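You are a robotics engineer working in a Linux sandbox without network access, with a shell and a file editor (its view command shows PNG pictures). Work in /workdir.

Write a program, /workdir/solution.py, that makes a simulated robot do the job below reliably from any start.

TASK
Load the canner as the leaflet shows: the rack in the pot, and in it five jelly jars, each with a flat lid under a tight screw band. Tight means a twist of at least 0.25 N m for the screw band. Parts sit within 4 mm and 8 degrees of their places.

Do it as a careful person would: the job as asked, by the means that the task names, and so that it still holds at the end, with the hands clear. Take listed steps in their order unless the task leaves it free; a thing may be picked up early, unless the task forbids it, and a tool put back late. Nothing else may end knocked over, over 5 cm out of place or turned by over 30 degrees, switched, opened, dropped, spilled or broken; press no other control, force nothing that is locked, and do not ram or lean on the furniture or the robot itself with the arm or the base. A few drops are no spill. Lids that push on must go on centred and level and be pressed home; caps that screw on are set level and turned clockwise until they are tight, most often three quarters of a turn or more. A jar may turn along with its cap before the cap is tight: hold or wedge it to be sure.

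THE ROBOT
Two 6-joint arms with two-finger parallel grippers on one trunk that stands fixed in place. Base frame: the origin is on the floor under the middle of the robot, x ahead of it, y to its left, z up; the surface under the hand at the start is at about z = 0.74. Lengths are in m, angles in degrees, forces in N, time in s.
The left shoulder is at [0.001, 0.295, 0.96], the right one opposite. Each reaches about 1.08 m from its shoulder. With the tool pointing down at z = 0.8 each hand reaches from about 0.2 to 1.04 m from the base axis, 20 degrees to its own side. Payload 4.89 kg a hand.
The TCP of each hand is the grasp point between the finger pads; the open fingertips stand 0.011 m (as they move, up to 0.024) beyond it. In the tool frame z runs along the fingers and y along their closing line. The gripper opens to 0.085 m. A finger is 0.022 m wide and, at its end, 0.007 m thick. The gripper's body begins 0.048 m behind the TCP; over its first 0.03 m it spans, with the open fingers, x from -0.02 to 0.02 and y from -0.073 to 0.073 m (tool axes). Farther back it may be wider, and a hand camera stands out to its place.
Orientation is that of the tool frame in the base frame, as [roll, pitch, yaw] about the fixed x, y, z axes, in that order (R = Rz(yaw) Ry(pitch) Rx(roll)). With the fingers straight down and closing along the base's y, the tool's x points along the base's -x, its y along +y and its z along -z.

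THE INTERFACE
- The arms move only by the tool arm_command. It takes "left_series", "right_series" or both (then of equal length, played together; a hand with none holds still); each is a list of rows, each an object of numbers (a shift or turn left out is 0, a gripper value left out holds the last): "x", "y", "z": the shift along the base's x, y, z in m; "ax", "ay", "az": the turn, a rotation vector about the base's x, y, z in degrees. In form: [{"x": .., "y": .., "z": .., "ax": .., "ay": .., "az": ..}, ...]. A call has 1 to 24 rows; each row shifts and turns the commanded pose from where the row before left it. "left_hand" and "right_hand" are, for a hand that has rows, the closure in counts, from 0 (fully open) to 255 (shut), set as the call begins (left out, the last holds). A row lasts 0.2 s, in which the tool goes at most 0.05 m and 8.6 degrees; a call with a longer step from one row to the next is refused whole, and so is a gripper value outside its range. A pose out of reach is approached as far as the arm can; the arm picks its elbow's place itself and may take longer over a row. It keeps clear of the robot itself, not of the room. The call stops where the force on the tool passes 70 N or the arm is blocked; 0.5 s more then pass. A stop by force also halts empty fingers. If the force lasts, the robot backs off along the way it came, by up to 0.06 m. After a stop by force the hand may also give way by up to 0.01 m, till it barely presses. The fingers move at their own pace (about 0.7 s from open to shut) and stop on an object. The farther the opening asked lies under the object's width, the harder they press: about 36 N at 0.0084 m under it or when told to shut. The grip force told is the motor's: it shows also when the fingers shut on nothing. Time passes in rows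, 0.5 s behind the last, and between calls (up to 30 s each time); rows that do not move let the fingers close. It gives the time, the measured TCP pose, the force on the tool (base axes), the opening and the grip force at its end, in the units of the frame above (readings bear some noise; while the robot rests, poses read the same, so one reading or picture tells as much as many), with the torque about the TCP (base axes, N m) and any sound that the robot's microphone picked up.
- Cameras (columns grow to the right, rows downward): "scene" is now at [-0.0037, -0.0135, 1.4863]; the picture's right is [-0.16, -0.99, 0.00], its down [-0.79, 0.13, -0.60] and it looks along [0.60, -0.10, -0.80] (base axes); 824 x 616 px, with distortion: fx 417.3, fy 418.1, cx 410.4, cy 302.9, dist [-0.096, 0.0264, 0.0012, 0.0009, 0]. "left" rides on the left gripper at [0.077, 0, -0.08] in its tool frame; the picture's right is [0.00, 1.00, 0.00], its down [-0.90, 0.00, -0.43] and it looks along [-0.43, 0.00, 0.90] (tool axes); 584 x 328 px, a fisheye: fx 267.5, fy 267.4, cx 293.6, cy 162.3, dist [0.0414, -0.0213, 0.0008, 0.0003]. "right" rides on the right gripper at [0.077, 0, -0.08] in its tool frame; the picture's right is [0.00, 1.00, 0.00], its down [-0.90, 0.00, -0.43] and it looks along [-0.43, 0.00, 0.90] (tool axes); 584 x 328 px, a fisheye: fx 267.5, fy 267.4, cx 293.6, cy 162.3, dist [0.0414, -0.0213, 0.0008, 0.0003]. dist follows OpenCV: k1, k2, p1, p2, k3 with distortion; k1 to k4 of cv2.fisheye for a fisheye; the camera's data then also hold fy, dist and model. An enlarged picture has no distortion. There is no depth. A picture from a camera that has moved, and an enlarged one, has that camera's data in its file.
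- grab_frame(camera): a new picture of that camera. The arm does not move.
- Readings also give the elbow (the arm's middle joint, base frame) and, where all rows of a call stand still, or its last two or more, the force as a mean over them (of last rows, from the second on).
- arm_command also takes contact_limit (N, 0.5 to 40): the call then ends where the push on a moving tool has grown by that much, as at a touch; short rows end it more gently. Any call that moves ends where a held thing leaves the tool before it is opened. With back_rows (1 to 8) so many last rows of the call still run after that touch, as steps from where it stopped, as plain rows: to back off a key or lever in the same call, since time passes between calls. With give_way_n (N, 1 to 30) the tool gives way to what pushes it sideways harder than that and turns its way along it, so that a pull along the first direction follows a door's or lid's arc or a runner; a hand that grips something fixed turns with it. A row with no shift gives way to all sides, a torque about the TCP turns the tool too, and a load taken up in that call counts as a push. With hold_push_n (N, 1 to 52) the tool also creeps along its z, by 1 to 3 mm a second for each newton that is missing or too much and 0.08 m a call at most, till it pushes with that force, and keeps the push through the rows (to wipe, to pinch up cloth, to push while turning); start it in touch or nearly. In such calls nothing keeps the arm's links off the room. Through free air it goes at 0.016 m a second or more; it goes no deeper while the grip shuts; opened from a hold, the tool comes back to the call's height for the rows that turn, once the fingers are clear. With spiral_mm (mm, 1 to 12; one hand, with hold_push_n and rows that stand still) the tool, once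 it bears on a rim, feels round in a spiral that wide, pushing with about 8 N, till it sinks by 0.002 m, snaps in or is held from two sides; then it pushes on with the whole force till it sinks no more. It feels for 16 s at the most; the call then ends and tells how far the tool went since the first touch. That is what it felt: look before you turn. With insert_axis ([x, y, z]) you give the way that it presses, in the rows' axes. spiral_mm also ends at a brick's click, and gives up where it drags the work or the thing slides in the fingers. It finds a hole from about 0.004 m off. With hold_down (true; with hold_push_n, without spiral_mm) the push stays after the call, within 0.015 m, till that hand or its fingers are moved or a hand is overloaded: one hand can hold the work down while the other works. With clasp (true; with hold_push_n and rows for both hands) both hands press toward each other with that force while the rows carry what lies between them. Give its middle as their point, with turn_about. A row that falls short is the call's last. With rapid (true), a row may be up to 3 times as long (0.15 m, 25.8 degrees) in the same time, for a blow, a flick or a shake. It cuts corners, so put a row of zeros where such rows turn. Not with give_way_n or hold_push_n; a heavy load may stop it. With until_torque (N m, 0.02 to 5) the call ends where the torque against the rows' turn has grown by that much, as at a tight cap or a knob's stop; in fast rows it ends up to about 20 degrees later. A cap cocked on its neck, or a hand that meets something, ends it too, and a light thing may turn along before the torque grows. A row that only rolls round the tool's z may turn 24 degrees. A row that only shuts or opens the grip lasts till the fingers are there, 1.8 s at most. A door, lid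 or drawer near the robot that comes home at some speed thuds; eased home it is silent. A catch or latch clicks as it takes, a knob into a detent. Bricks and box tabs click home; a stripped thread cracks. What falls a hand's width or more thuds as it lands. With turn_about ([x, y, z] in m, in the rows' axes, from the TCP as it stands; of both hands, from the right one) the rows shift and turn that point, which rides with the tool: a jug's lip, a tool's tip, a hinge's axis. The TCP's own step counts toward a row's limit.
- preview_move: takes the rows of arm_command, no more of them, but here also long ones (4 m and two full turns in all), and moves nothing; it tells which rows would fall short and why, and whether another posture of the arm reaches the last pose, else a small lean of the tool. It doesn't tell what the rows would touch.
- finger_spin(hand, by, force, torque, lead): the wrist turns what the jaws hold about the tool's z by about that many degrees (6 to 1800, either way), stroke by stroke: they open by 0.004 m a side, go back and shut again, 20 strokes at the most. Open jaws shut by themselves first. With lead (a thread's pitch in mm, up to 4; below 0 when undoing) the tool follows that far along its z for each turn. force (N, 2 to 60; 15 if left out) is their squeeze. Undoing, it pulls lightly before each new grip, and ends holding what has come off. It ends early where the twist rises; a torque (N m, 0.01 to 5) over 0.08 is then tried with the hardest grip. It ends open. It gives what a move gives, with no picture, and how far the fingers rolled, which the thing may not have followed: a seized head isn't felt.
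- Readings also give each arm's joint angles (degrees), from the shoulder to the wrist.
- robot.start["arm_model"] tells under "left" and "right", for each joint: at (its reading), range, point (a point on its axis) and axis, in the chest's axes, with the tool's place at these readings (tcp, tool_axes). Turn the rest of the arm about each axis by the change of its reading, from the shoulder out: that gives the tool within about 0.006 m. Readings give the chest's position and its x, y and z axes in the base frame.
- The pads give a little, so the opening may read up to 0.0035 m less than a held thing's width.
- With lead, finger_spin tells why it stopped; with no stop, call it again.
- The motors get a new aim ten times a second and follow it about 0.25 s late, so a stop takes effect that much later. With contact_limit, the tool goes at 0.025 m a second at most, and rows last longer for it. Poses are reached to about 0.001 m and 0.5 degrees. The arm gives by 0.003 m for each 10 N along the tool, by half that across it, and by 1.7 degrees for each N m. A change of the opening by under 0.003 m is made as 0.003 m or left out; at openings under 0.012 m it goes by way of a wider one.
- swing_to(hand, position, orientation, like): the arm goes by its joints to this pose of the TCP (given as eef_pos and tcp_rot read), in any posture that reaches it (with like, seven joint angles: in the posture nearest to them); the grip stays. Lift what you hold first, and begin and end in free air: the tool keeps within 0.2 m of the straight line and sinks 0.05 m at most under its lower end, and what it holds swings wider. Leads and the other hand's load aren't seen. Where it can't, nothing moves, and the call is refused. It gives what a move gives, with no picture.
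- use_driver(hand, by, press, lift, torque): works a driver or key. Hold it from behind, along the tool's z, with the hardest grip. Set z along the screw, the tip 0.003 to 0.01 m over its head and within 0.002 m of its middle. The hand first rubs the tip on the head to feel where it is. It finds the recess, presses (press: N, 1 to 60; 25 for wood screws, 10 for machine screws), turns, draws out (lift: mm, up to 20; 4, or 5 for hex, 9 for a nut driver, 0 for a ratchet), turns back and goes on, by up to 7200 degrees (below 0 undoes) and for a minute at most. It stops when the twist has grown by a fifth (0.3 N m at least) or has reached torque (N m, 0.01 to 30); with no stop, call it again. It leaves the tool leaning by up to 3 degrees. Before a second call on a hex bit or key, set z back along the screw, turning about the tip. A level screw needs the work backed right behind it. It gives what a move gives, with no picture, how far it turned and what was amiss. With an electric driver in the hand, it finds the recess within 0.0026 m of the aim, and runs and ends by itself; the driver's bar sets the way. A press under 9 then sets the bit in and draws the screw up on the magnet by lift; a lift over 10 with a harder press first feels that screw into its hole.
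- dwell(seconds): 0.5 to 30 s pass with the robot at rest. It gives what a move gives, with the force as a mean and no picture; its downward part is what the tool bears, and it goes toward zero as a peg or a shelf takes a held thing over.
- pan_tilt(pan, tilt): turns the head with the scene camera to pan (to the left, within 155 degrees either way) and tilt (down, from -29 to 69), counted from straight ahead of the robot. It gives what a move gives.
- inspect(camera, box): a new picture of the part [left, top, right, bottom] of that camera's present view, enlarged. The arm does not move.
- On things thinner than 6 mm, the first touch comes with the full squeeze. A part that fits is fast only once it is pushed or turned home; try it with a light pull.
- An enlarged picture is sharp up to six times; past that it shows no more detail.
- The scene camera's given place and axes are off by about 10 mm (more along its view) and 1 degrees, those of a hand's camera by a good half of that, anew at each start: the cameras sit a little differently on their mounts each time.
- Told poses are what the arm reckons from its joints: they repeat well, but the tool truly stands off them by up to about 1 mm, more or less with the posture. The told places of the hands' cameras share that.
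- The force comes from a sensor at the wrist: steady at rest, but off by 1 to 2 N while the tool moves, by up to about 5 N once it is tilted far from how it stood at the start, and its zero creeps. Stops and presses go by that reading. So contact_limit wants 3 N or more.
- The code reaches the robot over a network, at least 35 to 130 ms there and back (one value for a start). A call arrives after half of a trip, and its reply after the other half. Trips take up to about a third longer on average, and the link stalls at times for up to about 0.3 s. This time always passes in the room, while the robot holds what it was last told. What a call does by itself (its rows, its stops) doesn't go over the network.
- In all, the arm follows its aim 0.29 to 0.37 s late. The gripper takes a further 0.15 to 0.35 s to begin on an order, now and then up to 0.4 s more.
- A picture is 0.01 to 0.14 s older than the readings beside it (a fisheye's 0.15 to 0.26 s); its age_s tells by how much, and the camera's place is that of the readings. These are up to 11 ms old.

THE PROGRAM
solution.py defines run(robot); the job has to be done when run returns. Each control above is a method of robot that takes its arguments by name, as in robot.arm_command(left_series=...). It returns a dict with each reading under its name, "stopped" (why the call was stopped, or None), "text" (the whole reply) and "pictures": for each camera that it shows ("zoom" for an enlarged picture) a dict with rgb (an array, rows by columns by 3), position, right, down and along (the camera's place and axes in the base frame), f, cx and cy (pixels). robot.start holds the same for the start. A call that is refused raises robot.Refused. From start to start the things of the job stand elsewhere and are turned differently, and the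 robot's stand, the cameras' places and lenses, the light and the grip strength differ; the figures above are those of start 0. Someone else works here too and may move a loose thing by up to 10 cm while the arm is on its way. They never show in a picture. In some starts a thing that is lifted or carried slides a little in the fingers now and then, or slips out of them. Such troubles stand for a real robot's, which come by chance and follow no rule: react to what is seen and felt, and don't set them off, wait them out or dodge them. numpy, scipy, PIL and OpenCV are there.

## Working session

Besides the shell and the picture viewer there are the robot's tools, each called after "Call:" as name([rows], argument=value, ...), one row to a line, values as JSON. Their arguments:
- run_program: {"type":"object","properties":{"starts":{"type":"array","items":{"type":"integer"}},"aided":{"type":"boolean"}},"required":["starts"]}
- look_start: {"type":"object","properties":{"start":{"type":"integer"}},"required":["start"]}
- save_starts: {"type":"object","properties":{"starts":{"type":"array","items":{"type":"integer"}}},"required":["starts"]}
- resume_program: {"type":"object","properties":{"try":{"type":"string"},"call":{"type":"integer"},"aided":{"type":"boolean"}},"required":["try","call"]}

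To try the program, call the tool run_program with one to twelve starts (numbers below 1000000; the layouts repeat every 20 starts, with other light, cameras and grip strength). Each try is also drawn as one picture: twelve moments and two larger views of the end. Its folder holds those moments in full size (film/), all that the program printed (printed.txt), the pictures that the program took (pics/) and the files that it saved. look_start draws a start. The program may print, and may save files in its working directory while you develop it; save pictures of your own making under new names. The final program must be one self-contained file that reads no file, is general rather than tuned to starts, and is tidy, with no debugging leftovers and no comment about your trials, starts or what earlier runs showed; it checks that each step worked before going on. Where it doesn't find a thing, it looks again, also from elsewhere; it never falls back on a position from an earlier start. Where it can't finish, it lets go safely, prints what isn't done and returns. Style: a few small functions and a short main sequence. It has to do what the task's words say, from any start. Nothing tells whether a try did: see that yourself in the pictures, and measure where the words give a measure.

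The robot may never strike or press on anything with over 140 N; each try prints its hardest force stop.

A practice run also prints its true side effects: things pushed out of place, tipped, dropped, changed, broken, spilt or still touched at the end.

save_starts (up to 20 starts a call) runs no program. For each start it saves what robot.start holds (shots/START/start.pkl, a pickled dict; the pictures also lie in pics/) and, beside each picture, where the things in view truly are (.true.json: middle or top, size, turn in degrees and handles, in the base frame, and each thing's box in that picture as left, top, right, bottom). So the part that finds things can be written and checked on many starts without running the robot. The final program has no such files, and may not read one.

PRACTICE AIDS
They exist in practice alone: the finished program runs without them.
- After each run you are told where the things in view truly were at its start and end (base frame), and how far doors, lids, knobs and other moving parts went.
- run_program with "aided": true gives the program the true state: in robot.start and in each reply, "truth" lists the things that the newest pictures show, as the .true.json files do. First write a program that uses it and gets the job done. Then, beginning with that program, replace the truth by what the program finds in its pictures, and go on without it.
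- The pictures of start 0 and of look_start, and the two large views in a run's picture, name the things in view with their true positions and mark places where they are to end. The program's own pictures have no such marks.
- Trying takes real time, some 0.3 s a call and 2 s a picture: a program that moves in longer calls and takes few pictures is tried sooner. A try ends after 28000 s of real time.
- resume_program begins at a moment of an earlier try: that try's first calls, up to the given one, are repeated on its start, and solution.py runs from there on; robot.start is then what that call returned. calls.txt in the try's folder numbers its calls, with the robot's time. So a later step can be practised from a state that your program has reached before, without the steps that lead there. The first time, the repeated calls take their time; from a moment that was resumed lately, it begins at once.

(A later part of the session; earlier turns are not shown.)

```bash
cd /workdir/dev; cat src/d_job.py
```

```text
# ---------------------------------------------------------------- finding

def overviews(arms):
    """Pictures of the table, each from another place than the one before."""
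    robot = arms[0].robot
    pan, tilt = robot.start['head pan, tilt']
    park(arms)
    for turn in (0, 25, -25):
        robot.pan_tilt(pan=pan + turn, tilt=tilt)
        yield View(robot.grab_frame(camera='scene')['pictures']['scene'])
    for arm in arms:
        for x, y in ((0.45, 0.45), (0.7, 0.45), (0.7, 0.12), (0.45, 0.12)):
            yield arm.look_from(np.array([x, y * arm.sign, 0]), 1.1)
        arm.park()


def waiting(view, kind, middle, half, pot=None):
    """Things of a kind on the table, but for those that are seen through the pot's mouth."""
    def in_pot(p):
        return pot is not None and apart(p + (view.origin - p) * (POT.z - p[2]) / (view.origin[2] - p[2]), pot) < 0.122

    return [p for p in spot(view, kind, at_height(middle, kind.z), half) if 0.28 < p[0] < 1.1 and not in_pot(p)]


def search(arms, kind, pot=None):
    """Roughly where things of that kind wait, the plainest first."""
    for view in overviews(arms):
        found = waiting(view, kind, (0.7, 0), 0.85, pot)
        if found:
            return found
    raise Trouble(f'no {kind.name} is to be seen')


def nearest(view, kind, guess, pot=None):
    found = waiting(view, kind, guess, 0.16, pot)
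    if not found:
        raise Trouble(f'the {kind.name} is not where it was')
    return min(found, key=lambda p: apart(p, guess))


def calibrate(arm, middle):
    """Find how the hand's camera sits, from views of the rack at several turns of the wrist."""
    sightings, across = [], heading(arm.azimuth(middle) + 90)
    for z, turn, aside in ((LOOK_Z, 0, 0.06), (TRAVEL_Z, 75, 0), (TRAVEL_Z, -75, 0), (TRAVEL_Z, 0, -0.05)):
        view = arm.look_from(middle + aside * across, z, turn)
        sightings.append((view.picture, fit_rack(view, middle)))
    mount, misfit = fit_mount(sightings)
    if misfit > 0.002:
        raise Trouble('the views of the rack do not agree')
    arm.mount = mount


class Canner:
    """What is known of the pot and the rack in it."""

    def __init__(self):
        self.pot = self.handles = self.rack = None

    def see_pot(self, view, guess):
        self.pot = fit_circle(view, POT, nearest(view, POT, guess), window=0.015)
        self.handles = handle_bearing(view, self.pot)

    def survey(self, arm):
        """Measure the pot and the rack anew, with the handles at the picture's sides or else from another side."""
        across = (self.handles - arm.azimuth(self.pot)) % 180 - 90
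        for turn in (across, across - math.copysign(70, across), across + math.copysign(70, across)):
            view = arm.look_from(self.pot, LOOK_Z, turn)
            with suppress(Trouble):
                self.see_pot(view, self.pot)
                self.rack = fit_rack(view, at_height(self.pot, PLATE_IN_POT), self.rack and self.rack.yaw)
                return
        raise Trouble('the pot with the rack in it is not to be seen')

    def track(self, view):
        """Measure the rack anew, in a pot that has to stand where it stood."""
        pot = fit_circle(view, POT, self.pot)
        self.rack = fit_rack(view, at_height(pot, PLATE_IN_POT), self.rack.yaw)

    def seat(self, number, kind):
        """Where the circle of a thing of that kind belongs in a ring."""
        return at_height(seats(self.rack.centre, self.rack.yaw)[number], GRIPS[kind.name].seated)

    def obstacles(self):
        handles = [self.pot + side * 0.125 * heading(self.handles) for side in (-1, 1)]
        return [(*self.pot[:2], -1, POT_RADIUS, POT.z), *((*h[:2], -1, 0.04, POT.z) for h in handles)]

    def obstacles_inside(self, number):
        others = np.delete(seats(self.rack.centre, self.rack.yaw), number, axis=0)
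        return [(*self.pot[:2], 0.1205, POT_RADIUS, POT.z), (*self.rack.centre[:2], -1, 0.014, KNOB_TOP),
                *((*other[:2], -1, 0.03, POT.z) for other in others)]


# ---------------------------------------------------------------- handling

def retry(step, arms, *args, again=None):
    """Do a step; if it fails, take the hands away and begin anew, with `again` if that is given."""
    for tries_left in reversed(range(5)):
        try:
            return step(arms, *args)
        except Trouble as trouble:
            NOTE('trouble', step.__name__, trouble)
            if not tries_left:
                raise
            print(f'Trying again: {trouble}.')
            park(arms)
            step = again or step


def holds(arm, grip):
    return arm.reading('width') > grip.squeeze + 0.0012 and arm.reading('gripper_force') > 3


def hover(centre, grip, stance):
    """The TCP with the fingertips a little above the thing."""
    return tcp_for(centre, grip, stance) + (grip.top - grip.rise + 0.014) * UP


def grasp(arm, kind, centre, stance):
    """Go down round the thing and shut the jaws on it."""
    grip = GRIPS[kind.name]
    arm.go(hover(centre, grip, stance), stance=stance, opening=grip.opening)
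    if arm.touch(tcp_for(centre, grip, stance)) > 0.003:
        raise Trouble(f'the fingers met something beside the {kind.name}')
    arm.jaws(grip.squeeze)
    if not holds(arm, grip):
        arm.jaws(grip.opening)
        raise Trouble(f'the jaws missed the {kind.name}')


def carry(arm, kind, *points, **options):
    """Move with the thing in the jaws, and make sure that it is still there."""
    grip = GRIPS[kind.name]
    if not arm.move(*points, **options) and holds(arm, grip):
        arm.go(points[-1], **options)
    if not holds(arm, grip):
        raise Trouble(f'the {kind.name} slipped out')


@contextmanager
def holding(arm, kind):
    """Lift what has been grasped and let go of it at the end: where it came from, if there is trouble."""
    grip, home, stance = GRIPS[kind.name], arm.tcp, arm.stance()
    try:
        carry(arm, kind, at_height(home, grip.travel))
        yield
    except Trouble:
        if holds(arm, grip):
            arm.rise(grip.travel)
            arm.go(at_height(home, grip.travel), stance=stance)
            arm.touch(home - 0.004 * UP)
        raise
    finally:
        arm.jaws(grip.opening)
        arm.rise()


# ---------------------------------------------------------------- the rack

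def ring_bearing(canner, arms):
    """As in the leaflet a ring lies midway between the handles: on the far side, unless that is out of reach."""
    def all_in_reach(yaw):
        return all(any(apart(seat, arm.shoulder) < UPRIGHT_REACH for arm in arms) for seat in seats(canner.pot, yaw))

    far = (canner.handles + 180) % 180 - 90
    return far if all_in_reach(far) else far + 180


def plan_rack(arm, rack, canner, ring):
    """Stances to take the rack and to set it into the pot with a ring at that bearing."""
    grip = GRIPS['rack']
    yaw_here = arm.azimuth(rack.centre)
    aligned = yaw_here + ring - rack.yaw
    yaw_there = aligned + 72 * round((arm.azimuth(canner.pot) - aligned) / 72)
    for tilt in range(0, 25, 2):
        ends = (rack.centre, (yaw_here, tilt)), (canner.pot, (yaw_there, tilt))
        if all(arm.reaches(at_height(tcp_for(c, grip, s), grip.travel), tool_axes(*s)) for c, s in ends):
            return ends[0][1], ends[1][1]
    raise Trouble('the rack is out of reach')


def load_rack(arms, canner):
    grip = GRIPS['rack']
    pot = search(arms, POT)[0]
    guess = search(arms, RACK, pot)[0]
    arm, _ = share_out(arms, pot, guess)
    pot_picture = arm.look_from(pot, LOOK_Z).picture
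    view = arm.look_from(guess, LOOK_Z)
    rack = fit_rack(view, nearest(view, RACK, guess, pot))
    calibrate(arm, rack.centre)
    canner.see_pot(View(pot_picture, arm.mount), pot)
    ring = ring_bearing(canner, arms)
    for _ in range(4):
        taking, _ = plan_rack(arm, rack, canner, ring)
        arm.go(at_height(tcp_for(rack.centre, grip, taking), TRAVEL_Z), stance=taking, opening=grip.opening)
        view, before = arm.look(), rack.centre
        rack = fit_rack(view, nearest(view, RACK, before, pot))
        if apart(rack.centre, before) < 0.005:
            break
    taking, setting = plan_rack(arm, rack, canner, ring)
    grasp(arm, RACK, rack.centre, taking)
    with holding(arm, RACK):
        goal = tcp_for(at_height(canner.pot, grip.seated), grip, setting)
        carry(arm, RACK, at_height(goal, grip.travel), stance=setting)
        if arm.touch(goal + (grip.entry - 0.005) * UP) > 0.003:
            raise Trouble('the rack met the rim')
        carry(arm, RACK, goal + 0.02 * UP)
        arm.touch(goal - 0.004 * UP)


def calibrate_others(arms, canner):
    """Find how the camera sits on a hand that has not seen the rack yet."""
    for arm in arms:
        if not arm.mount.any():
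            park(arms)
            calibrate(arm, at_height(canner.pot, PLATE_IN_POT))


def centre_rack(arms, canner):
    """See that the rack sits in the middle of the pot and in line with its handles; else move it by its knob."""
    grip, (arm, _) = GRIPS['rack'], share_out(arms, canner.pot)
    for _ in range(4):
        canner.survey(arm)
        askew = (canner.rack.yaw - canner.handles + 90 + 18) % 36 - 18
        NOTE('rack off', canner.rack.centre - canner.pot, askew)
        if apart(canner.rack.centre, canner.pot) < grip.slack and abs(askew) < 3:
            return
        stance = arm.azimuth(canner.pot), 0
        arm.go(at_height(canner.rack.centre, TRAVEL_Z), stance=stance, opening=grip.opening)
        grasp(arm, RACK, canner.rack.centre, stance)
        goal = arm.tcp + at_height(canner.pot - canner.rack.centre, 0)
        for _ in range(3):
            arm.move(goal, stance=(stance[0] - askew, 0), pace=0.002)
        arm.jaws(grip.opening)
    raise Trouble('the rack does not stay in the middle of the pot')


# ---------------------------------------------------------------- jars, lids and bands

def surroundings(view, kind, centre, canner):
    """What stands round a thing that is to be picked up; the leaflet stands behind the lids."""
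    tubes = canner.obstacles() + ([(centre[0] + 1.08, centre[1], -1, 1.0, 1.05)] if kind is LID else [])
    for other in (JAR, LID, BAND) if view else ():
        tubes += [(*p[:2], -1, 0.03, other.z + GRIPS[other.name].top)
                  for p in waiting(view, other, centre, 0.16, canner.pot) if apart(p, centre) > 0.04]
    return tubes


def go_above(arm, grip, centre, stance):
    arm.rise()
    arm.go(at_height(tcp_for(centre, grip, stance), TRAVEL_Z), stance=stance, opening=grip.opening)


def approach(arm, kind, centre, canner, number):
    """Go close above a thing that waits about there; its exact place and the stances to take and to set it."""
    grip = GRIPS[kind.name]

    def plan(view):
        return plan_carry(arm, grip, centre, surroundings(view, kind, centre, canner),
                          canner.seat(number, kind), canner.obstacles_inside(number))

    taking, _ = plan(None)
    for _ in range(3):
        go_above(arm, grip, centre, taking)
        view = arm.look()
        centre = nearest(view, kind, centre, canner.pot)
        taking, setting = plan(view)
        NOTE('plan', kind.name, number, centre, np.round(taking), np.round(setting))
        if apart(tcp_for(centre, grip, taking), arm.tcp) > 0.03 or abs(taking[0] - arm.stance()[0]) > 15:
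            go_above(arm, grip, centre, taking)
        arm.go(hover(centre, grip, taking) + 0.015 * UP, stance=taking)
        with suppress(Trouble):
            return fit_circle(arm.look(zoom=True), kind, centre), taking, setting
    raise Trouble(f'the {kind.name} does not stay in its place')


def round_knob(start, end, knob, z):
    """Waypoints at that height that keep a hanging jar off the rack's knob."""
    start, end, knob = (at_height(p, z) for p in (start, end, knob))
    closest = min(np.linspace(start, end, 50), key=lambda p: apart(p, knob))
    if apart(closest, knob) > 0.06 or z >= HIGH_Z:
        return [end]
    side = heading(bearing(end - start) + 90)
    return [knob + math.copysign(0.08, side @ (closest - knob)) * side, end]


def seen_in_place(view, kind, canner, number):
    """Where a thing of that kind truly is in a ring; for a band, where the lid shows through it."""
    shown = JAR if kind is JAR else LID
    centre = fit_circle(view, shown, canner.seat(number, shown))
    if kind is not shown:
        NOTE('banded', edge_support(view, BAND_ROUND_LID, centre[None], 0))
    if kind is not shown and edge_support(view, BAND_ROUND_LID, centre[None], 0) < 0.55:
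        raise Trouble('there is no band on the lid')
    return at_height(centre, GRIPS[kind.name].seated)


def set_down(arm, kind, canner, number, stance):
    """Bring the held thing into its ring or onto its jar, feeling about if it bears on an edge; where it belongs."""
    grip, target = GRIPS[kind.name], canner.seat(number, kind)
    offset = target - tcp_for(target, grip, stance)
    carry(arm, kind, *round_knob(arm.tcp, target - offset, canner.rack.centre, grip.travel), stance=stance)
    close_up = arm.look(zoom=True)
    held = fit_circle(close_up, kind, arm.tcp + offset - 0.002 * UP, free_height=True) - arm.tcp
    NOTE('in hand', np.round((held - offset) * 1000, 1))
    if kind is JAR or kind is CAPPED:
        canner.track(arm.look())
        target = canner.seat(number, kind)
    else:
        target = at_height(seen_in_place(close_up, JAR if kind is LID else LID, canner, number), grip.seated)
    goal, home = target - held, max(0.4 * grip.entry, 0.0035)
    carry(arm, kind, goal + (grip.entry + 0.005) * UP)
    arm.touch(goal - 0.006 * UP, grip.push, pace=0.003)
    NOTE('left', np.round((arm.tcp - goal) * 1000, 1))
    if arm.tcp[2] > goal[2] + home:
        arm.send([STILL] * 2, hold_push_n=10, spiral_mm=3, insert_axis=[0, 0, -1])
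        NOTE('spiral', np.round((arm.tcp - goal) * 1000, 1))
    if arm.tcp[2] > goal[2] + home:
        raise Trouble(f'the {kind.name} does not go into its place')
    return target


def settle(arm, kind, canner, number, centre, taking, setting, meanwhile=None):
    """Take the thing at centre to its ring, and set it anew till it is seen to sit well."""
    for _ in range(3):
        grasp(arm, kind, centre, taking)
        with holding(arm, kind):
            if meanwhile:
                meanwhile()
            target = set_down(arm, kind, canner, number, setting)
        centre, taking = seen_in_place(arm.look(zoom=True), kind, canner, number), setting
        NOTE('placed', np.round((centre - target) * 1000, 1)); STATE(arm, centre)
        if apart(centre, target) < GRIPS[kind.name].slack:
            return
    raise Trouble(f'the {kind.name} does not stay in its place')


def resettle(arm, kind, canner, number, meanwhile=None):
    """Lift a thing that is at its ring already, and set it down again."""
    grip, seat, inside = GRIPS[kind.name], canner.seat(number, kind), canner.obstacles_inside(number)
    stance, _ = plan_carry(arm, grip, seat, inside, seat, inside)
    NOTE('plan', kind.name, number, np.round(stance))
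    go_above(arm, grip, seat, stance)
    centre = seen_in_place(arm.look(zoom=True), kind, canner, number)
    settle(arm, kind, canner, number, centre, stance, stance, meanwhile)


def place(arms, kind, canner, number, stock):
    """Fetch a jar, a lid or a band for a ring, from the next of the places where such things were seen."""
    stock += [] if stock else search(arms, kind, canner.pot)
    arm, _ = share_out(arms, canner.seat(number, kind), stock[0])
    settle(arm, kind, canner, number, *approach(arm, kind, stock.pop(0), canner, number))


def place_again(arms, kind, canner, number, stock):
    """After a mishap, see first how the canner stands and whether the thing has come to its ring all the same."""
    arm, _ = share_out(arms, canner.seat(number, kind))
    canner.survey(arm)
    view = arm.look_from(canner.seat(number, kind), TRAVEL_Z, zoom=True)
    try:
        seen_in_place(view, kind, canner, number)
    except Trouble:
        return place(arms, kind, canner, number, stock)
    if kind is not BAND:
        resettle(arm, kind, canner, number)


# ---------------------------------------------------------------- screwing

def press(arm, push, unloaded):
    """Bring the downward push to that force, offsetting how the wrist gives outward under it."""
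    plane = arm.azimuth(arm.tcp)
    per_newton = np.append(-0.000085 * heading(plane) - 0.00045 * UP, 0.03 * heading(plane + 90))
    for _ in range(3):
        missing = push - arm.reading('force')[2] + unloaded
        if abs(missing) < 4 or not arm.send([per_newton * missing]):
            break


def run_down(arm, canner, number):
    """Turn a band down its thread with the fingertips on its top; round it they have no room to turn."""
    view = arm.look_from(canner.seat(number, BAND), TRAVEL_Z, STROKE / 2, zoom=True)
    seated = at_height(seen_in_place(view, BAND, canner, number), SEATED_TCP)
    wound = arm.azimuth(seated) + STROKE / 2
    for slack in (0.001, 0.001, 0.0015, 0.002):
        arm.go(seated + 0.012 * UP, stance=(wound, 0), opening=SCREW_OPENING)
        unloaded = arm.reading('force')[2]
        height = arm.touch(seated - 0.003 * UP) - 0.003
        turn = np.clip(360 * height / THREAD_PITCH + 60, 60, STROKE)
        press(arm, RUNNING_PUSH, unloaded)
        arm.roll(-turn, 20, THREAD_PITCH)
        is_down = turn < STROKE and arm.tcp[2] < SEATED_TCP + slack
        NOTE('height', round(height * 1000, 1), 'left', round((arm.tcp[2] - SEATED_TCP) * 1000, 1), 'twist', arm.reading('wrist_torque')[2])
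        press(arm, 0, unloaded)
        arm.rise(SEATED_TCP + 0.015)
        STATE(arm, seated)
        if is_down:
            return
        arm.roll(wound - arm.stance()[0], 22)
    raise Trouble('a band does not run down its thread')


def turn_tight(arm):
    """Turn the held band clockwise till it resists, and on by as much as the wrist then sprang back."""
    degree, axis = -np.append(THREAD_PITCH / 360 * UP, UP), at_height(MEETING - arm.tcp, 0).tolist()
    unloaded = arm.reading('wrist_torque')[2]
    arm.send([2 * degree] * 24, until_torque=TIGHT, turn_about=axis)
    NOTE('twist', arm.reply['stopped'], arm.reading('wrist_torque'))
    if 'torque' not in (arm.reply['stopped'] or ''):
        raise Trouble('a band does not take the twist')
    for _ in range(3):
        missing = TIGHT - arm.reading('wrist_torque')[2] + unloaded
        if missing < 0.04:
            break
        arm.send([DEGREES_PER_NM * missing * degree], turn_about=axis)
        NOTE('top up', arm.reading('wrist_torque')[2] - unloaded)
    STATE(arm, MEETING)


def twist(arm, holder):
    """Bring the jar to the other hand, which holds its body while the band is turned tight."""
    grip = GRIPS[CAPPED.name]
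    stance, level = (arm.azimuth(MEETING) - 110 * arm.sign, arm.stance()[1]), (holder.azimuth(MEETING), HOLDER_TILT)
    carry(arm, CAPPED, tcp_for(MEETING, grip, stance), stance=stance)
    body, back = MEETING - 0.046 * UP - 0.004 * heading(level[0]), tool_axes(*level).apply(-0.07 * UP)
    try:
        holder.go(body + back, stance=level, opening=WIDE_OPEN)
        holder.go(body, pace=0.025)
        holder.jaws(grip.squeeze)
        if not (holds(arm, grip) and holds(holder, grip)):
            raise Trouble('the hands do not both hold the jar')
        turn_tight(arm)
    finally:
        holder.jaws(WIDE_OPEN)
        holder.go(holder.tcp + back)
        holder.park()


def screw_on(arms, canner, number):
    arm, holder = share_out(arms, canner.seat(number, BAND))
    run_down(arm, canner, number)
    resettle(arm, CAPPED, canner, number, meanwhile=lambda: twist(arm, holder))


def screw_on_again(arms, canner, number):
    canner.survey(share_out(arms, canner.pot)[0])
    screw_on(arms, canner, number)


# ---------------------------------------------------------------- the job

def put_rack(arms, canner):
    for step in (load_rack, calibrate_others, centre_rack):
        retry(step, arms, canner)


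def put_five(kind, arms, canner):
    stock = []
    for number in range(5):
        retry(place, arms, kind, canner, number, stock, again=place_again)


def tighten_bands(arms, canner):
    for number in range(5):
        retry(screw_on, arms, canner, number, again=screw_on_again)


def run(robot):
    arms, canner = (Arm(robot, 'left'), Arm(robot, 'right')), Canner()
    steps = [('rack into the pot', put_rack),
             ('jars into the rack', partial(put_five, JAR)),
             ('lids onto the jars', partial(put_five, LID)),
             ('bands onto the lids', partial(put_five, BAND)),
             ('bands tight', tighten_bands),
             ('rack checked', partial(retry, centre_rack))]
    try:
        while steps:
            steps[0][1](arms, canner)
            print('Done:', steps.pop(0)[0])
    except Trouble as trouble:
        print(f'Stopped: {trouble}. Not done:', ', '.join(name for name, _ in steps))
    for arm in arms:
        with suppress(Trouble):
            arm.park()
```

```bash
cd /workdir/dev; cat src/z_dev.py build.sh dv.py x4.py b1.py; ls; ls /workdir /workdir/runs
```

```text
# ================================================================ development only
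import pickle, time, traceback
_LOG = []
_S = dict(truth=[], n=0, arms={}, seen={})
np.set_printoptions(precision=4, suppress=True, linewidth=200)
NAMES = dict(jar='jelly jar', lid='flat lid', band='screw band', pot='canner pot', rack='jar rack')
RISE = dict(jar=JAR.z - 0.779, lid=0.001, band=0.008, pot=0.0505, rack=-0.060)


def P(*a):
    if not _LOG:
        _LOG.append(open('log.txt', 'w'))
    print(*a, file=_LOG[0], flush=True)


def NOTE(*a):
    P('  #', *[x for x in a if not isinstance(x, View)])


def STATE(arm, near):
    """true state round a jar, from a new picture"""
    if not _S['truth']:
        return
    arm.robot.grab_frame(camera=arm.side)
    out, yaws = [], {}
    for name in NAMES:
        T = [t for t in _S['truth'] if t['name'] == NAMES[name]]
        if T:
            t = min(T, key=lambda t: apart(t['centre'], near))
            if name in ('pot', 'rack') or apart(t['centre'], near) < 0.02:
                out.append('%s %s y%d t%d' % (name, t['centre'], t['yaw'], t['tilt'])); yaws[name] = t['yaw']
    P('   TRUE', ' | '.join(out), 'REL %d' % ((yaws['band'] - yaws['jar'] + 180) % 360 - 180) if 'band' in yaws and 'jar' in yaws else '')


def truth_near(name, p):
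    name = 'band' if name == 'capped jar' else name
    T = [t for t in _S['truth'] if t['name'] == NAMES[name]]
    if not T:
        return None, None
    t = min(T, key=lambda t: np.linalg.norm(np.array(t['centre']) + RISE[name] * UP - p))
    return np.array(t['centre']) + RISE[name] * UP, t


class Spy:
    def __init__(s, robot):
        s._r, s.start, s.Refused, s._n, s._last = robot, robot.start, robot.Refused, 0, robot.start
        _S['truth'] = robot.start.get('truth') or []

    def __getattr__(s, name):
        def call(**kw):
            s._n += 1
            if s._last['clock'] > 1150: raise RuntimeError('dev time guard')
            r = getattr(s._r, name)(**kw)
            if r.get('truth'):
                _S['truth'] = r['truth']
            if name in ('grab_frame', 'inspect'):
                pic = dict(list(r['pictures'].values())[0])
                pic['rgb'] = cv2.imencode('.png', pic['rgb'])[1]
                side = kw['camera']
                arm = _S['arms'].get(side)
                stack = [f.name for f in traceback.extract_stack()[:-1] if f.name[0] != '_' and f.name not in ('<module>', 'retry', 'run', 'look', 'run_path')][-3:]
                pickle.dump(dict(pic=pic, truth=r.get('truth'), cam=side, zoom=name == 'inspect', stack=stack, mount=arm and arm.mount,
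                                 p=s._last.get(side + '_eef_pos'), rot=s._last.get(side + '_tcp_rot'), w=s._last.get(side + '_width')),
                            open('v%04d.pkl' % s._n, 'wb'))
                P('%4d' % s._n, 'PIC', side, name[:4], '/'.join(stack))
            else:
                s._last = r
                for side in ('left', 'right'):
                    if side + '_series' in kw or kw.get('hand') == side:
                        g = lambda k: r.get(side + '_' + k)
                        arm = _S['arms'].get(side)
                        rows = kw.get(side + '_series', [])
                        aim = arm.tcp + np.sum([[w.get(k, 0) for k in 'xyz'] for w in rows] + [[0, 0, 0]], 0) if arm else 0
                        opt = {k.replace(side + '_', ''): v for k, v in kw.items() if not k.endswith('series')}
                        ex = [k[:70] for k in r if 'reach' in k or 'sound' in k or 'heard' in k]
                        P('%4d %6.1f' % (s._n, r['clock']), side[0], len(rows), opt or '', g('eef_pos'), 'd', np.round((g('eef_pos') - aim) * 1000, 1), g('tcp_rot'),
                          'F', g('mean force') or g('force'), 'T', g('wrist_torque'), 'w', g('width'), g('gripper_force'), (r['stopped'] or '')[:100], ex or '',
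                          [r[k] for k in r if 'sound' in k] or '')
            return r
        return call


_init = Arm.__init__


def _init2(self, robot, side):
    if side not in robot.start['pictures']:
        robot.start['pictures'][side] = robot.grab_frame(camera=side)['pictures'][side]
    _init(self, robot, side)
    _S['arms'][side] = self


Arm.__init__ = _init2
_fit_circle, _fit_rack, _fit_mount, _handles = fit_circle, fit_rack, fit_mount, handle_bearing
OVERRIDE = set()


def fit_circle(view, kind, guess, **o):
    try:
        c = _fit_circle(view, kind, guess, **o)
    except Trouble:
        P('     fit', kind.name, 'FAILS near', guess, 'sup %.2f' % SUP[0])
        raise
    t, info = truth_near(kind.name, guess if c is None else c)
    err = ''
    if t is not None and c is not None:
        a = bearing(c - view.origin)
        err = 'err(away,side,z) %s tilt %s' % (np.round(np.array([heading(a), heading(a + 90), UP]) @ (c - t) * 1000, 1), info['tilt'])
    P('     fit', kind.name, o or '', c, 'sup %.2f' % SUP[0], 'spot', np.round(SC[:1], 2), err)
    if t is not None and kind.name in OVERRIDE and np.linalg.norm(t - guess) < 0.02:
        return t if o.get('free_height') else at_height(t, guess[2])
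    return c


def fit_rack(view, middle, yaw=None):
    try:
        r = _fit_rack(view, middle, yaw)
    except Trouble:
        P('     fit rack FAILS')
        raise
    t, info = truth_near('rack', middle)
    if r is None:
        P('     fit rack None')
    else:
        P('     fit rack', r.centre, '%.1f' % r.yaw, len(r.dots), '' if t is None else 'err %s %.1f' % (np.round((r.centre - t) * 1000, 1), (r.yaw - info['yaw'] - 90 + 36) % 72 - 36))
    return r


def fit_mount(s):
    m, e = _fit_mount(s)
    P('     mount', np.round(m[:3] * 1000, 1), np.round(np.degrees(m[3:]), 2), 'misfit %.1f' % (e * 1000))
    return m, e


def handle_bearing(view, pot):
    a = _handles(view, pot)
    t, info = truth_near('pot', pot)
    P('     handles', a, '' if t is None else 'err %.0f' % ((a - info['yaw'] + 90) % 180 - 90))
    return a


_run = run


def run(robot):
    t0 = time.time()
    try:
        (globals().get('experiment') or _run)(Spy(robot))
    except Exception:
        P(traceback.format_exc())
        print(traceback.format_exc()[-300:])
    P('real time', time.time() - t0, 'cpu', time.process_time())
#!/bin/bash
# build.sh [extra files]: development build
cd /workdir/dev; cat src/a_head.py src/b_vision.py src/c_arm.py src/d_job.py src/z_dev.py "$@" > ../solution.py; python3 -m py_compile ../solution.py && wc -l ../solution.py
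import pickle, glob, sys, importlib.util, os
import numpy as np, cv2
np.set_printoptions(precision=4, suppress=True, linewidth=200)
src = ''.join(open('/workdir/dev/src/'+f).read() for f in ('a_head.py','b_vision.py','c_arm.py','d_job.py'))
def NOTE(*a): pass
exec(compile(src, 'src', 'exec'))
NAMES = dict(jar='jelly jar', lid='flat lid', band='screw band', pot='canner pot', rack='jar rack')
def load(f):
    d = pickle.load(open(f,'rb')); d['pic']['rgb'] = cv2.imdecode(d['pic']['rgb'], 1)
    d['view'] = View(d['pic'], d['mount'] if d['mount'] is not None else np.zeros(6)); return d
def save(rgb, name='/tmp/m.png', s=1):
    cv2.imwrite(name, cv2.resize(np.ascontiguousarray(rgb[..., ::-1]), None, fx=s, fy=s, interpolation=cv2.INTER_CUBIC))
def things(d, name): return [t for t in d['truth'] if t['name']==NAMES[name]]
def overlay(v,circles,s=1):
    im=cv2.resize(v.picture['rgb'],None,fx=s,fy=s,interpolation=cv2.INTER_CUBIC).copy()
    for c,r,col in circles:
        for p in v.project(c+r*heading(np.arange(0,360,4.0))): cv2.circle(im,(int((p[0]+.5)*s),int((p[1]+.5)*s)),1,col,-1)
    return im


def TWIST(arm, holder):
    STATE(arm, MEETING)
    P('   holder', holder.reading('joint angles'), holder.reading('elbow'))
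    about = list(map(float, (MEETING - arm.tcp) * [1, 1, 0]))
    arm.robot.grab_frame(camera='scene')
    arm.send([np.array([0, 0, 0, 0, 0, -1.5])] * 24, until_torque=TIGHT, turn_about=about)
    P(arm.reply['text'][:900])
    STATE(arm, MEETING)
    for k in range(3):
        arm.send([np.array([0, 0, 0, 0, 0, -1.5])] * 2, turn_about=about)
        P('    holder T', arm.reply[holder.side + '_wrist_torque'], arm.reply[holder.side + '_force'])
    STATE(arm, MEETING)


def experiment(robot):
    robot.start = dict(robot.dwell(seconds=0.5)); robot.start['pictures'] = {}
    arm, holder = Arm(robot, 'left'), Arm(robot, 'right')
    arm.jaws(0.070); arm.rise(); near = arm.tcp
    holder.park()
    canner = Canner(); canner.pot = np.array([0.617, -0.112, 0.841])
    calibrate(arm, np.array([0.617, -0.112, 0.754]))
    canner.survey(arm)
    number = min(range(5), key=lambda n: apart(canner.seat(n, BAND), near))
    run_down(arm, canner, number)
    tighten(arm, holder, canner, number)
    STATE(arm, near)
from dv import *
ims=[]
for f,c in [('024_start10/v0331',(0.3942,-0.0045,0.756)),('024_start10/v0337',(0.5975,0.0344,0.9258)),('024_start17/v0252',(0.5974,0.1554,0.756)),('024_start17/v0268',(0.6018,0.0685,0.756)),('024_start17/v0274',(0.739,-0.0975,0.9201)),('024_start17/v0280',(0.7369,-0.1013,0.834))]:
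    d=load('../runs/'+f+'.pkl'); v=d['view']; c=np.array(c)
    t=min(things(d,'band'),key=lambda t:np.linalg.norm(np.array(t['centre'])-c)); tc=np.array(t['centre'])+0.008*UP
    print(f,d['pic']['rgb'].shape,tc,v.origin, d['p'])
    im=overlay(v,[(c,0.0215,(255,0,0)),(c,0.027,(255,0,0)),(tc,0.0215,(0,255,0)),(tc,0.027,(0,255,0))])
    ims.append(cv2.resize(im,(560,560)))
save(np.vstack([np.hstack(ims[:3]),np.hstack(ims[3:])]))
b1.py
b10.py
b2.py
b3.py
b4.py
b5.py
b6.py
b7.py
b8.py
b9.py
build.sh
cam0.py
cases.pkl
dv.py
e1.py
e2.py
e3.py
ed.py
fm.py
g1.py
g2.py
g3.py
g4.py
g5.py
h3.py
l1.py
l2.py
l3.py
l4.py
l5.py
l6.py
l7.py
l8.py
lg.sh
lib0.py
mont.py
src
src_v1
src_v2
src_v3
src_v4
t1.py
t2.py
t3.py
t4.py
t5.py
x1.py
x2.py
x3.py
x4.py
/workdir:
__pycache__
dev
pics
runs
shots
solution.py
start0

/workdir/runs:
002_start0
003_start0
004_start0
004_start14
004_start3
005_start0
006_start0
007_start0
008_start0
009_start0
010_start0
011_start0
012_start0
013_start1
013_start14
013_start17
014_start0
015_start0
016_start0
017_start14
017_start17
017_start3
018_start14
018_start17
018_start3
019_start0
020_start0
021_start14
021_start17
021_start3
022_start0
023_start0
024_start1
024_start10
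024_start15
024_start17
024_start5
024_start7
025_start29
025_start32
```

```bash
cd /workdir/runs/025_start29; ls | tail -30; grep -n "" log.txt | sed -n '/^[0-9]*: 26[0-9] /,$p' | cut -c1-260 | head -90
```

```text
v0349.pkl
v0352.pkl
v0354.pkl
v0358.pkl
v0360.pkl
v0363.pkl
v0365.pkl
v0367.pkl
v0370.pkl
v0372.pkl
v0375.pkl
v0377.pkl
v0381.pkl
v0383.pkl
v0386.pkl
v0388.pkl
v0390.pkl
v0393.pkl
v0395.pkl
v0398.pkl
v0400.pkl
v0404.pkl
v0406.pkl
v0409.pkl
v0411.pkl
v0413.pkl
v0416.pkl
v0418.pkl
v0421.pkl
v0423.pkl
386: 260  359.3 l 3  [0.7959, -0.1457, 0.9186] d [ 0.4 -0.2 -6.4] [179.8, 11.1, 130.8] F [0.5, -0.4, 0.0] T [0.08, 0.07, -0.02] w 0.07 0.0   
387: 261  360.5 l 2  [0.796, -0.1459, 0.9245] d [ 0.5 -0.4 -0.5] [-179.8, 11.4, 130.8] F [0.2, 0.1, -0.6] T [0.0, 0.01, -0.03] w 0.07 0.2   
388: 262 PIC left insp put_five/place/settle
389:     fit lid  [ 0.7982 -0.1478  0.834 ] sup 0.94 spot [1.47] err(away,side,z) [0.  0.3 0. ] tilt 0
390:  # banded [0.9489]
391:  # placed [ 0.3 -0.1  0. ]
392: 263 PIC left grab place/settle/STATE
393:   TRUE jar [0.797, -0.148, 0.793] y-98 t0 | lid [0.798, -0.148, 0.833] y-98 t0 | band [0.797, -0.148, 0.833] y-89 t0 | pot [0.763, -0.077, 0.79] y-81 t0 | rack [0.763, -0.076, 0.814] y133 t0 REL 9
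394: 264  364.8 l 17  [0.4496, 0.4208, 1.1] d [-0.4  0.8  0. ] [179.9, -0.1, -179.9] F [0.3, 0.1, -0.6] T [0.0, 0.03, 0.0] w 0.07 0.1   
395: 265  368.8 r 16 {'hand': 46} [0.5545, 0.1797, 0.9248] d [-0.5 -0.3 -0.2] [-179.7, -0.2, -179.4] F [-0.6, -0.9, -0.2] T [0.16, -0.09, 0.0] w 0.0696 0.1   
396: 266 PIC right grab put_five/place/approach
397:  # plan band 2 [0.5375 0.1625 0.756 ] [0. 0.] [0. 0.]
398: 267  370.5 r 4  [0.5379, 0.1627, 0.7986] d [ 0.4  0.2 -0.4] [179.8, 0.4, -179.4] F [-0.6, -0.2, -0.3] T [0.05, -0.08, 0.0] w 0.0696 0.0   
399: 268 PIC right insp put_five/place/approach
400:     fit band  [0.5388 0.1626 0.756 ] sup 0.89 spot [1.44] err(away,side,z) [0.7 0.7 0. ] tilt 0
401: 269  371.7 r 2 {'hand': 46} [0.5385, 0.1628, 0.784] d [-0.3  0.2  0. ] [-179.8, -0.2, -179.9] F [0.1, -0.6, -0.2] T [0.1, 0.02, 0.02] w 0.0696 0.1   
402: 270  373.5 r 5 {'contact_limit': 4} [0.5391, 0.1629, 0.7659] d [0.3 0.3 0.4] [179.8, -0.2, -179.9] F [-0.7, 0.2, 0.4] T [0.0, -0.1, 0.01] w 0.0696 0.0   
403: 271  375.0 r 1 {'hand': 106} [0.5391, 0.1629, 0.766] d [0.  0.  0.1] [179.8, -0.1, -179.9] F [-0.68, 0.17, 0.19] T [-0.01, -0.07, 0.01] w 0.0591 30.3   
404: 272  376.6 r 5  [0.5391, 0.1628, 0.9252] d [ 0.  -0.1  0.2] [-179.8, -0.2, -179.9] F [-0.7, -0.7, -0.7] T [0.13, -0.07, -0.01] w 0.0495 0.1 stopped in row 5 (right hand): the held thing left the tool; the commanded pose is now the measured  ['heard'] 
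405: 273  378.0 r 1 {'hand': 46} [0.5392, 0.1628, 0.9252] d [0.1 0.  0. ] [-179.8, -0.2, -179.9] F [-0.73, -0.67, -0.59] T [0.09, -0.1, -0.02] w 0.0696 0.1   
406:  # trouble place the band slipped out
407: 274  381.8 r 15  [0.4488, -0.4197, 1.1001] d [-1.2  0.3  0.1] [-179.8, -0.1, -179.9] F [0.0, -0.3, -1.1] T [0.07, 0.02, -0.01] w 0.0696 0.0   
408: 275  384.9 r 12  [0.7623, -0.0756, 0.9997] d [-0.3  0.3 -0.3] [179.8, 0.1, -170.4] F [-0.7, -0.9, -0.1] T [0.14, -0.1, 0.01] w 0.0696 0.1   
409: 276 PIC right grab place_again/survey/look_from
410:     fit pot {'window': 0.015} [ 0.7638 -0.0764  0.841 ] sup 0.54 spot [1.81] err(away,side,z) [0.8 0.6 0.5] tilt 0
411:     handles 100.0 err 1
412:     fit rack [ 0.7643 -0.0765  0.754 ] -136.4 107 err [ 1.3 -0.5  0. ] 0.6
413: 277  386.6 r 4  [0.8419, -0.0658, 0.9251] d [0.3 0.5 0.1] [-179.9, 0.0, -164.4] F [-0.7, -0.5, 0.3] T [0.08, -0.09, 0.0] w 0.0696 0.1   
414: 278 PIC right insp put_five/place_again/look_from
415:     fit lid  [ 0.8426 -0.0663  0.834 ] sup 0.99 spot [1.81] err(away,side,z) [0.7 0.6 0. ] tilt 0
416:  # banded [0.0064]
417: 279  389.1 r 8 {'hand': 46} [0.5798, 0.0745, 0.925] d [-0.2 -0.5  0. ] [-179.8, 0.2, -162.1] F [-0.1, -0.4, -0.3] T [0.11, -0.03, -0.02] w 0.0696 0.1   
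418: 280 PIC right grab place_again/place/approach
419:  # plan band 2 [0.56  0.06  0.756] [23.  0.] [20.  0.]
420: 281  390.8 r 4  [0.5608, 0.0607, 0.7998] d [0.8 0.7 0.8] [179.9, -0.4, -157.3] F [-0.9, -0.2, -0.2] T [0.04, -0.11, 0.01] w 0.0696 0.0   
421: 282 PIC right insp place_again/place/approach
422:     fit band  [0.5615 0.0607 0.756 ] sup 0.87 spot [1.71] err(away,side,z) [0.7 0.5 0. ] tilt 0
423: 283  392.0 r 2 {'hand': 46} [0.5606, 0.0598, 0.7835] d [-0.9 -0.9 -0.5] [179.7, 0.3, -157.3] F [-0.5, 0.0, -0.1] T [0.02, -0.07, 0.01] w 0.0696 0.1   
424: 284  393.7 r 5 {'contact_limit': 4} [0.5621, 0.061, 0.7657] d [0.6 0.3 0.2] [-179.8, 0.0, -157.3] F [-0.7, 0.0, 0.4] T [0.02, -0.09, 0.0] w 0.0696 0.1   
425: 285  396.1 r 1 {'hand': 106} [0.5621, 0.061, 0.7658] d [0.  0.  0.1] [-179.8, 0.0, -157.3] F [-0.74, 0.06, 0.6] T [-0.01, -0.08, -0.01] w 0.0584 35.1   
426: 286  397.8 r 5  [0.5621, 0.061, 0.925] d [0. 0. 0.] [-179.8, 0.0, -157.3] F [-0.4, 0.2, -1.1] T [0.0, -0.05, -0.02] w 0.0584 35.3   
427: 287  400.4 r 9  [0.8414, -0.066, 0.9245] d [-0.2  0.3 -0.5] [-180.0, 0.2, -159.6] F [-1.0, 0.2, -0.6] T [-0.01, -0.13, -0.01] w 0.0584 34.8   
428: 288 PIC right insp place/settle/set_down
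429:     fit band {'free_height': True} [ 0.8408 -0.0654  0.9147] sup 0.96 spot [1.71] err(away,side,z) [66.2 66.  73.7] tilt 0
430:  # in hand [-0.6  0.6 -0.3]
431:     fit lid  [ 0.8423 -0.0664  0.834 ] sup 0.53 spot [1.71] err(away,side,z) [0.4 0.5 0. ] tilt 0
432: 289  401.9 r 3  [0.8427, -0.0669, 0.8657] d [-0.2  0.1  0.4] [180.0, 0.2, -159.5] F [-0.5, -0.7, -0.6] T [0.13, -0.06, 0.0] w 0.0584 35.6   
433: 290  404.2 r 8 {'contact_limit': 14} [0.8427, -0.0668, 0.851] d [-0.2  0.2  5.7] [-179.9, 0.3, -159.6] F [-2.3, -1.6, 10.7] T [0.11, 0.06, 0.0] w 0.0584 35.5   
434:  # left [-0.2  0.2 -0.3]
435: 291  405.8 r 1 {'hand': 46} [0.8428, -0.0669, 0.8511] d [ 0.1 -0.1  0.1] [-180.0, 0.3, -159.6] F [-0.34, -0.95, -0.02] T [0.14, -0.03, 0.01] w 0.0703 0.0   
436: 292  407.2 r 3  [0.8433, -0.0666, 0.9194] d [ 0.5  0.3 -5.6] [179.8, 0.1, -159.6] F [-0.4, -0.3, -1.1] T [0.06, -0.06, -0.04] w 0.0703 0.1   
437: 293  408.4 r 2  [0.8423, -0.0672, 0.9246] d [-0.5 -0.3 -0.4] [179.8, 0.0, -159.5] F [-0.4, -0.4, -0.4] T [0.07, -0.06, -0.02] w 0.0703 0.0   
438: 294 PIC right insp place_again/place/settle
439:     fit lid  [ 0.8422 -0.0661  0.834 ] sup 0.99 spot [1.71] err(away,side,z) [0.4 0.8 0. ] tilt 0
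440:  # banded [0.8969]
441:  # placed [-0.1  0.3  0. ]
442: 295 PIC right grab place/settle/STATE
443:   TRUE jar [0.841, -0.067, 0.793] y46 t0 | lid [0.842, -0.067, 0.833] y-97 t0 | pot [0.763, -0.077, 0.79] y-81 t0 | rack [0.763, -0.076, 0.814] y133 t0 
444: 296  412.1 r 14  [0.4494, -0.4191, 1.1002] d [-0.6  0.9  0.2] [179.9, 0.2, 179.6] F [-0.7, -0.5, -0.5] T [0.1, -0.1, -0.02] w 0.0703 0.1   
445: 297  415.5 l 13 {'hand': 46} [0.5829, -0.0403, 0.9252] d [ 0.4 -0.3  0.2] [179.9, 0.2, -160.4] F [0.5, 0.6, -0.4] T [-0.07, 0.1, -0.01] w 0.07 0.1   
446: 298 PIC left grab put_five/place/approach
447:  # plan band 3 [ 0.5625 -0.0525  0.756 ] [43.  0.] [64.  0.]
448: 299  417.2 l 4 {'hand': 46} [0.5627, -0.0527, 0.9245] d [ 0.2 -0.2 -0.5] [-179.6, -0.2, -136.9] F [0.8, 0.4, -0.8] T [-0.04, 0.13, -0.01] w 0.07 0.0   
449: 300  418.8 l 4  [0.5629, -0.0521, 0.7989] d [ 0.4  0.4 -0.1] [179.7, -0.1, -136.9] F [0.1, -0.3, -0.5] T [0.06, 0.02, 0.01] w 0.07 0.1   
450: 301 PIC left insp put_five/place/approach
451:     fit band  [ 0.5631 -0.0529  0.756 ] sup 0.88 spot [1.57] err(away,side,z) [0.8 0.8 0. ] tilt 0
452: 302  420.0 l 2 {'hand': 46} [0.5628, -0.0528, 0.7842] d [-0.3  0.1  0.2] [-179.9, 0.2, -136.9] F [0.3, 0.2, 0.2] T [-0.01, 0.06, 0.0] w 0.07 0.0   
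453: 303  421.8 l 5 {'contact_limit': 4} [0.5629, -0.0526, 0.7657] d [-0.2  0.3  0.2] [-179.9, 0.2, -136.9] F [0.6, 0.3, -0.1] T [-0.03, 0.1, 0.0] w 0.07 0.2   
454: 304  423.3 l 1 {'hand': 106} [0.5629, -0.0526, 0.7657] d [0. 0. 0.] [-179.9, 0.2, -136.9] F [0.41, 0.31, 0.1] T [-0.01, 0.11, 0.0] w 0.0591 29.6   
455: 305  425.1 l 5  [0.5629, -0.0526, 0.925] d [0. 0. 0.] [-179.9, 0.2, -136.9] F [0.9, 0.6, -1.1] T [-0.07, 0.14, -0.02] w 0.0591 29.3   
456: 306  427.0 l 6  [0.7779, 0.0005, 0.9245] d [-0.5  0.3 -0.5] [179.5, -0.2, -116.5] F [0.2, 0.5, -0.8] T [-0.06, 0.04, 0.0] w 0.0591 30.3   
457: 307 PIC left insp place/settle/set_down
458:     fit band {'free_height': True} [0.777  0.0009 0.915 ] sup 0.88 spot [1.57] err(away,side,z) [124.9  83.5  74. ] tilt 0
459:  # in hand [-0.9  0.4 -0. ]
460:     fit lid  [0.7786 0.0026 0.834 ] sup 0.53 spot [1.57] err(away,side,z) [1.2 1.1 0. ] tilt 0
461: 308  428.6 l 3  [0.7802, 0.0016, 0.8657] d [ 0.8 -0.6  0.7] [-180.0, 0.0, -116.5] F [0.9, 0.2, -0.2] T [-0.02, 0.14, 0.01] w 0.0591 30.0   
462: 309  431.1 l 9 {'contact_limit': 14} [0.7793, 0.0014, 0.8512] d [-0.1 -0.8  6.2] [-179.9, 0.1, -116.5] F [-1.7, 0.9, 10.7] T [0.07, 0.17, 0.0] w 0.0591 29.7   
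463:  # left [-0.1 -0.8  0.2]
464: 310  432.9 l 1 {'hand': 46} [0.7794, 0.0014, 0.8512] d [0.1 0.  0. ] [-180.0, 0.0, -116.5] F [0.44, -0.1, 0.32] T [0.04, 0.06, 0.0] w 0.07 0.0   
465: 311  434.3 l 3  [0.779, 0.0024, 0.9195] d [-0.4  1.  -5.5] [-179.9, 0.0, -116.5] F [0.8, 0.5, -1.7] T [-0.06, 0.13, -0.02] w 0.07 0.1   
466: 312  435.5 l 2  [0.7797, 0.0011, 0.9241] d [ 0.3 -0.3 -0.9] [-179.9, 0.0, -116.5] F [0.1, 0.5, -1.0] T [-0.06, 0.03, -0.02] w 0.07 0.2   
467: 313 PIC left insp put_five/place/settle
468:     fit lid  [0.779  0.0026 0.834 ] sup 0.97 spot [1.57] err(away,side,z) [1.4 0.7 0. ] tilt 0
469:  # banded [0.9164]
470:  # placed [ 0.4 -0.   0. ]
471: 314 PIC left grab place/settle/STATE
472:   TRUE jar [0.779, 0.001, 0.793] y-41 t0 | lid [0.779, 0.001, 0.833] y-104 t0 | pot [0.763, -0.077, 0.79] y-81 t0 | rack [0.763, -0.076, 0.814] y133 t0 
473: 315  439.2 l 14  [0.4489, 0.4194, 1.0992] d [-1.1 -0.6 -0.8] [180.0, 0.0, -179.8] F [0.8, 0.3, -0.6] T [-0.03, 0.13, -0.01] w 0.07 0.2   
474: 317 PIC scene grab place/search/overviews
475: 318  442.9 l 8 {'hand': 46} [0.545, 0.2296, 0.9256] d [ 0.  -0.4  0.6] [179.8, -0.1, 168.5] F [0.3, 0.6, -0.4] T [-0.07, 0.06, 0.0] w 0.07 0.2   
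```

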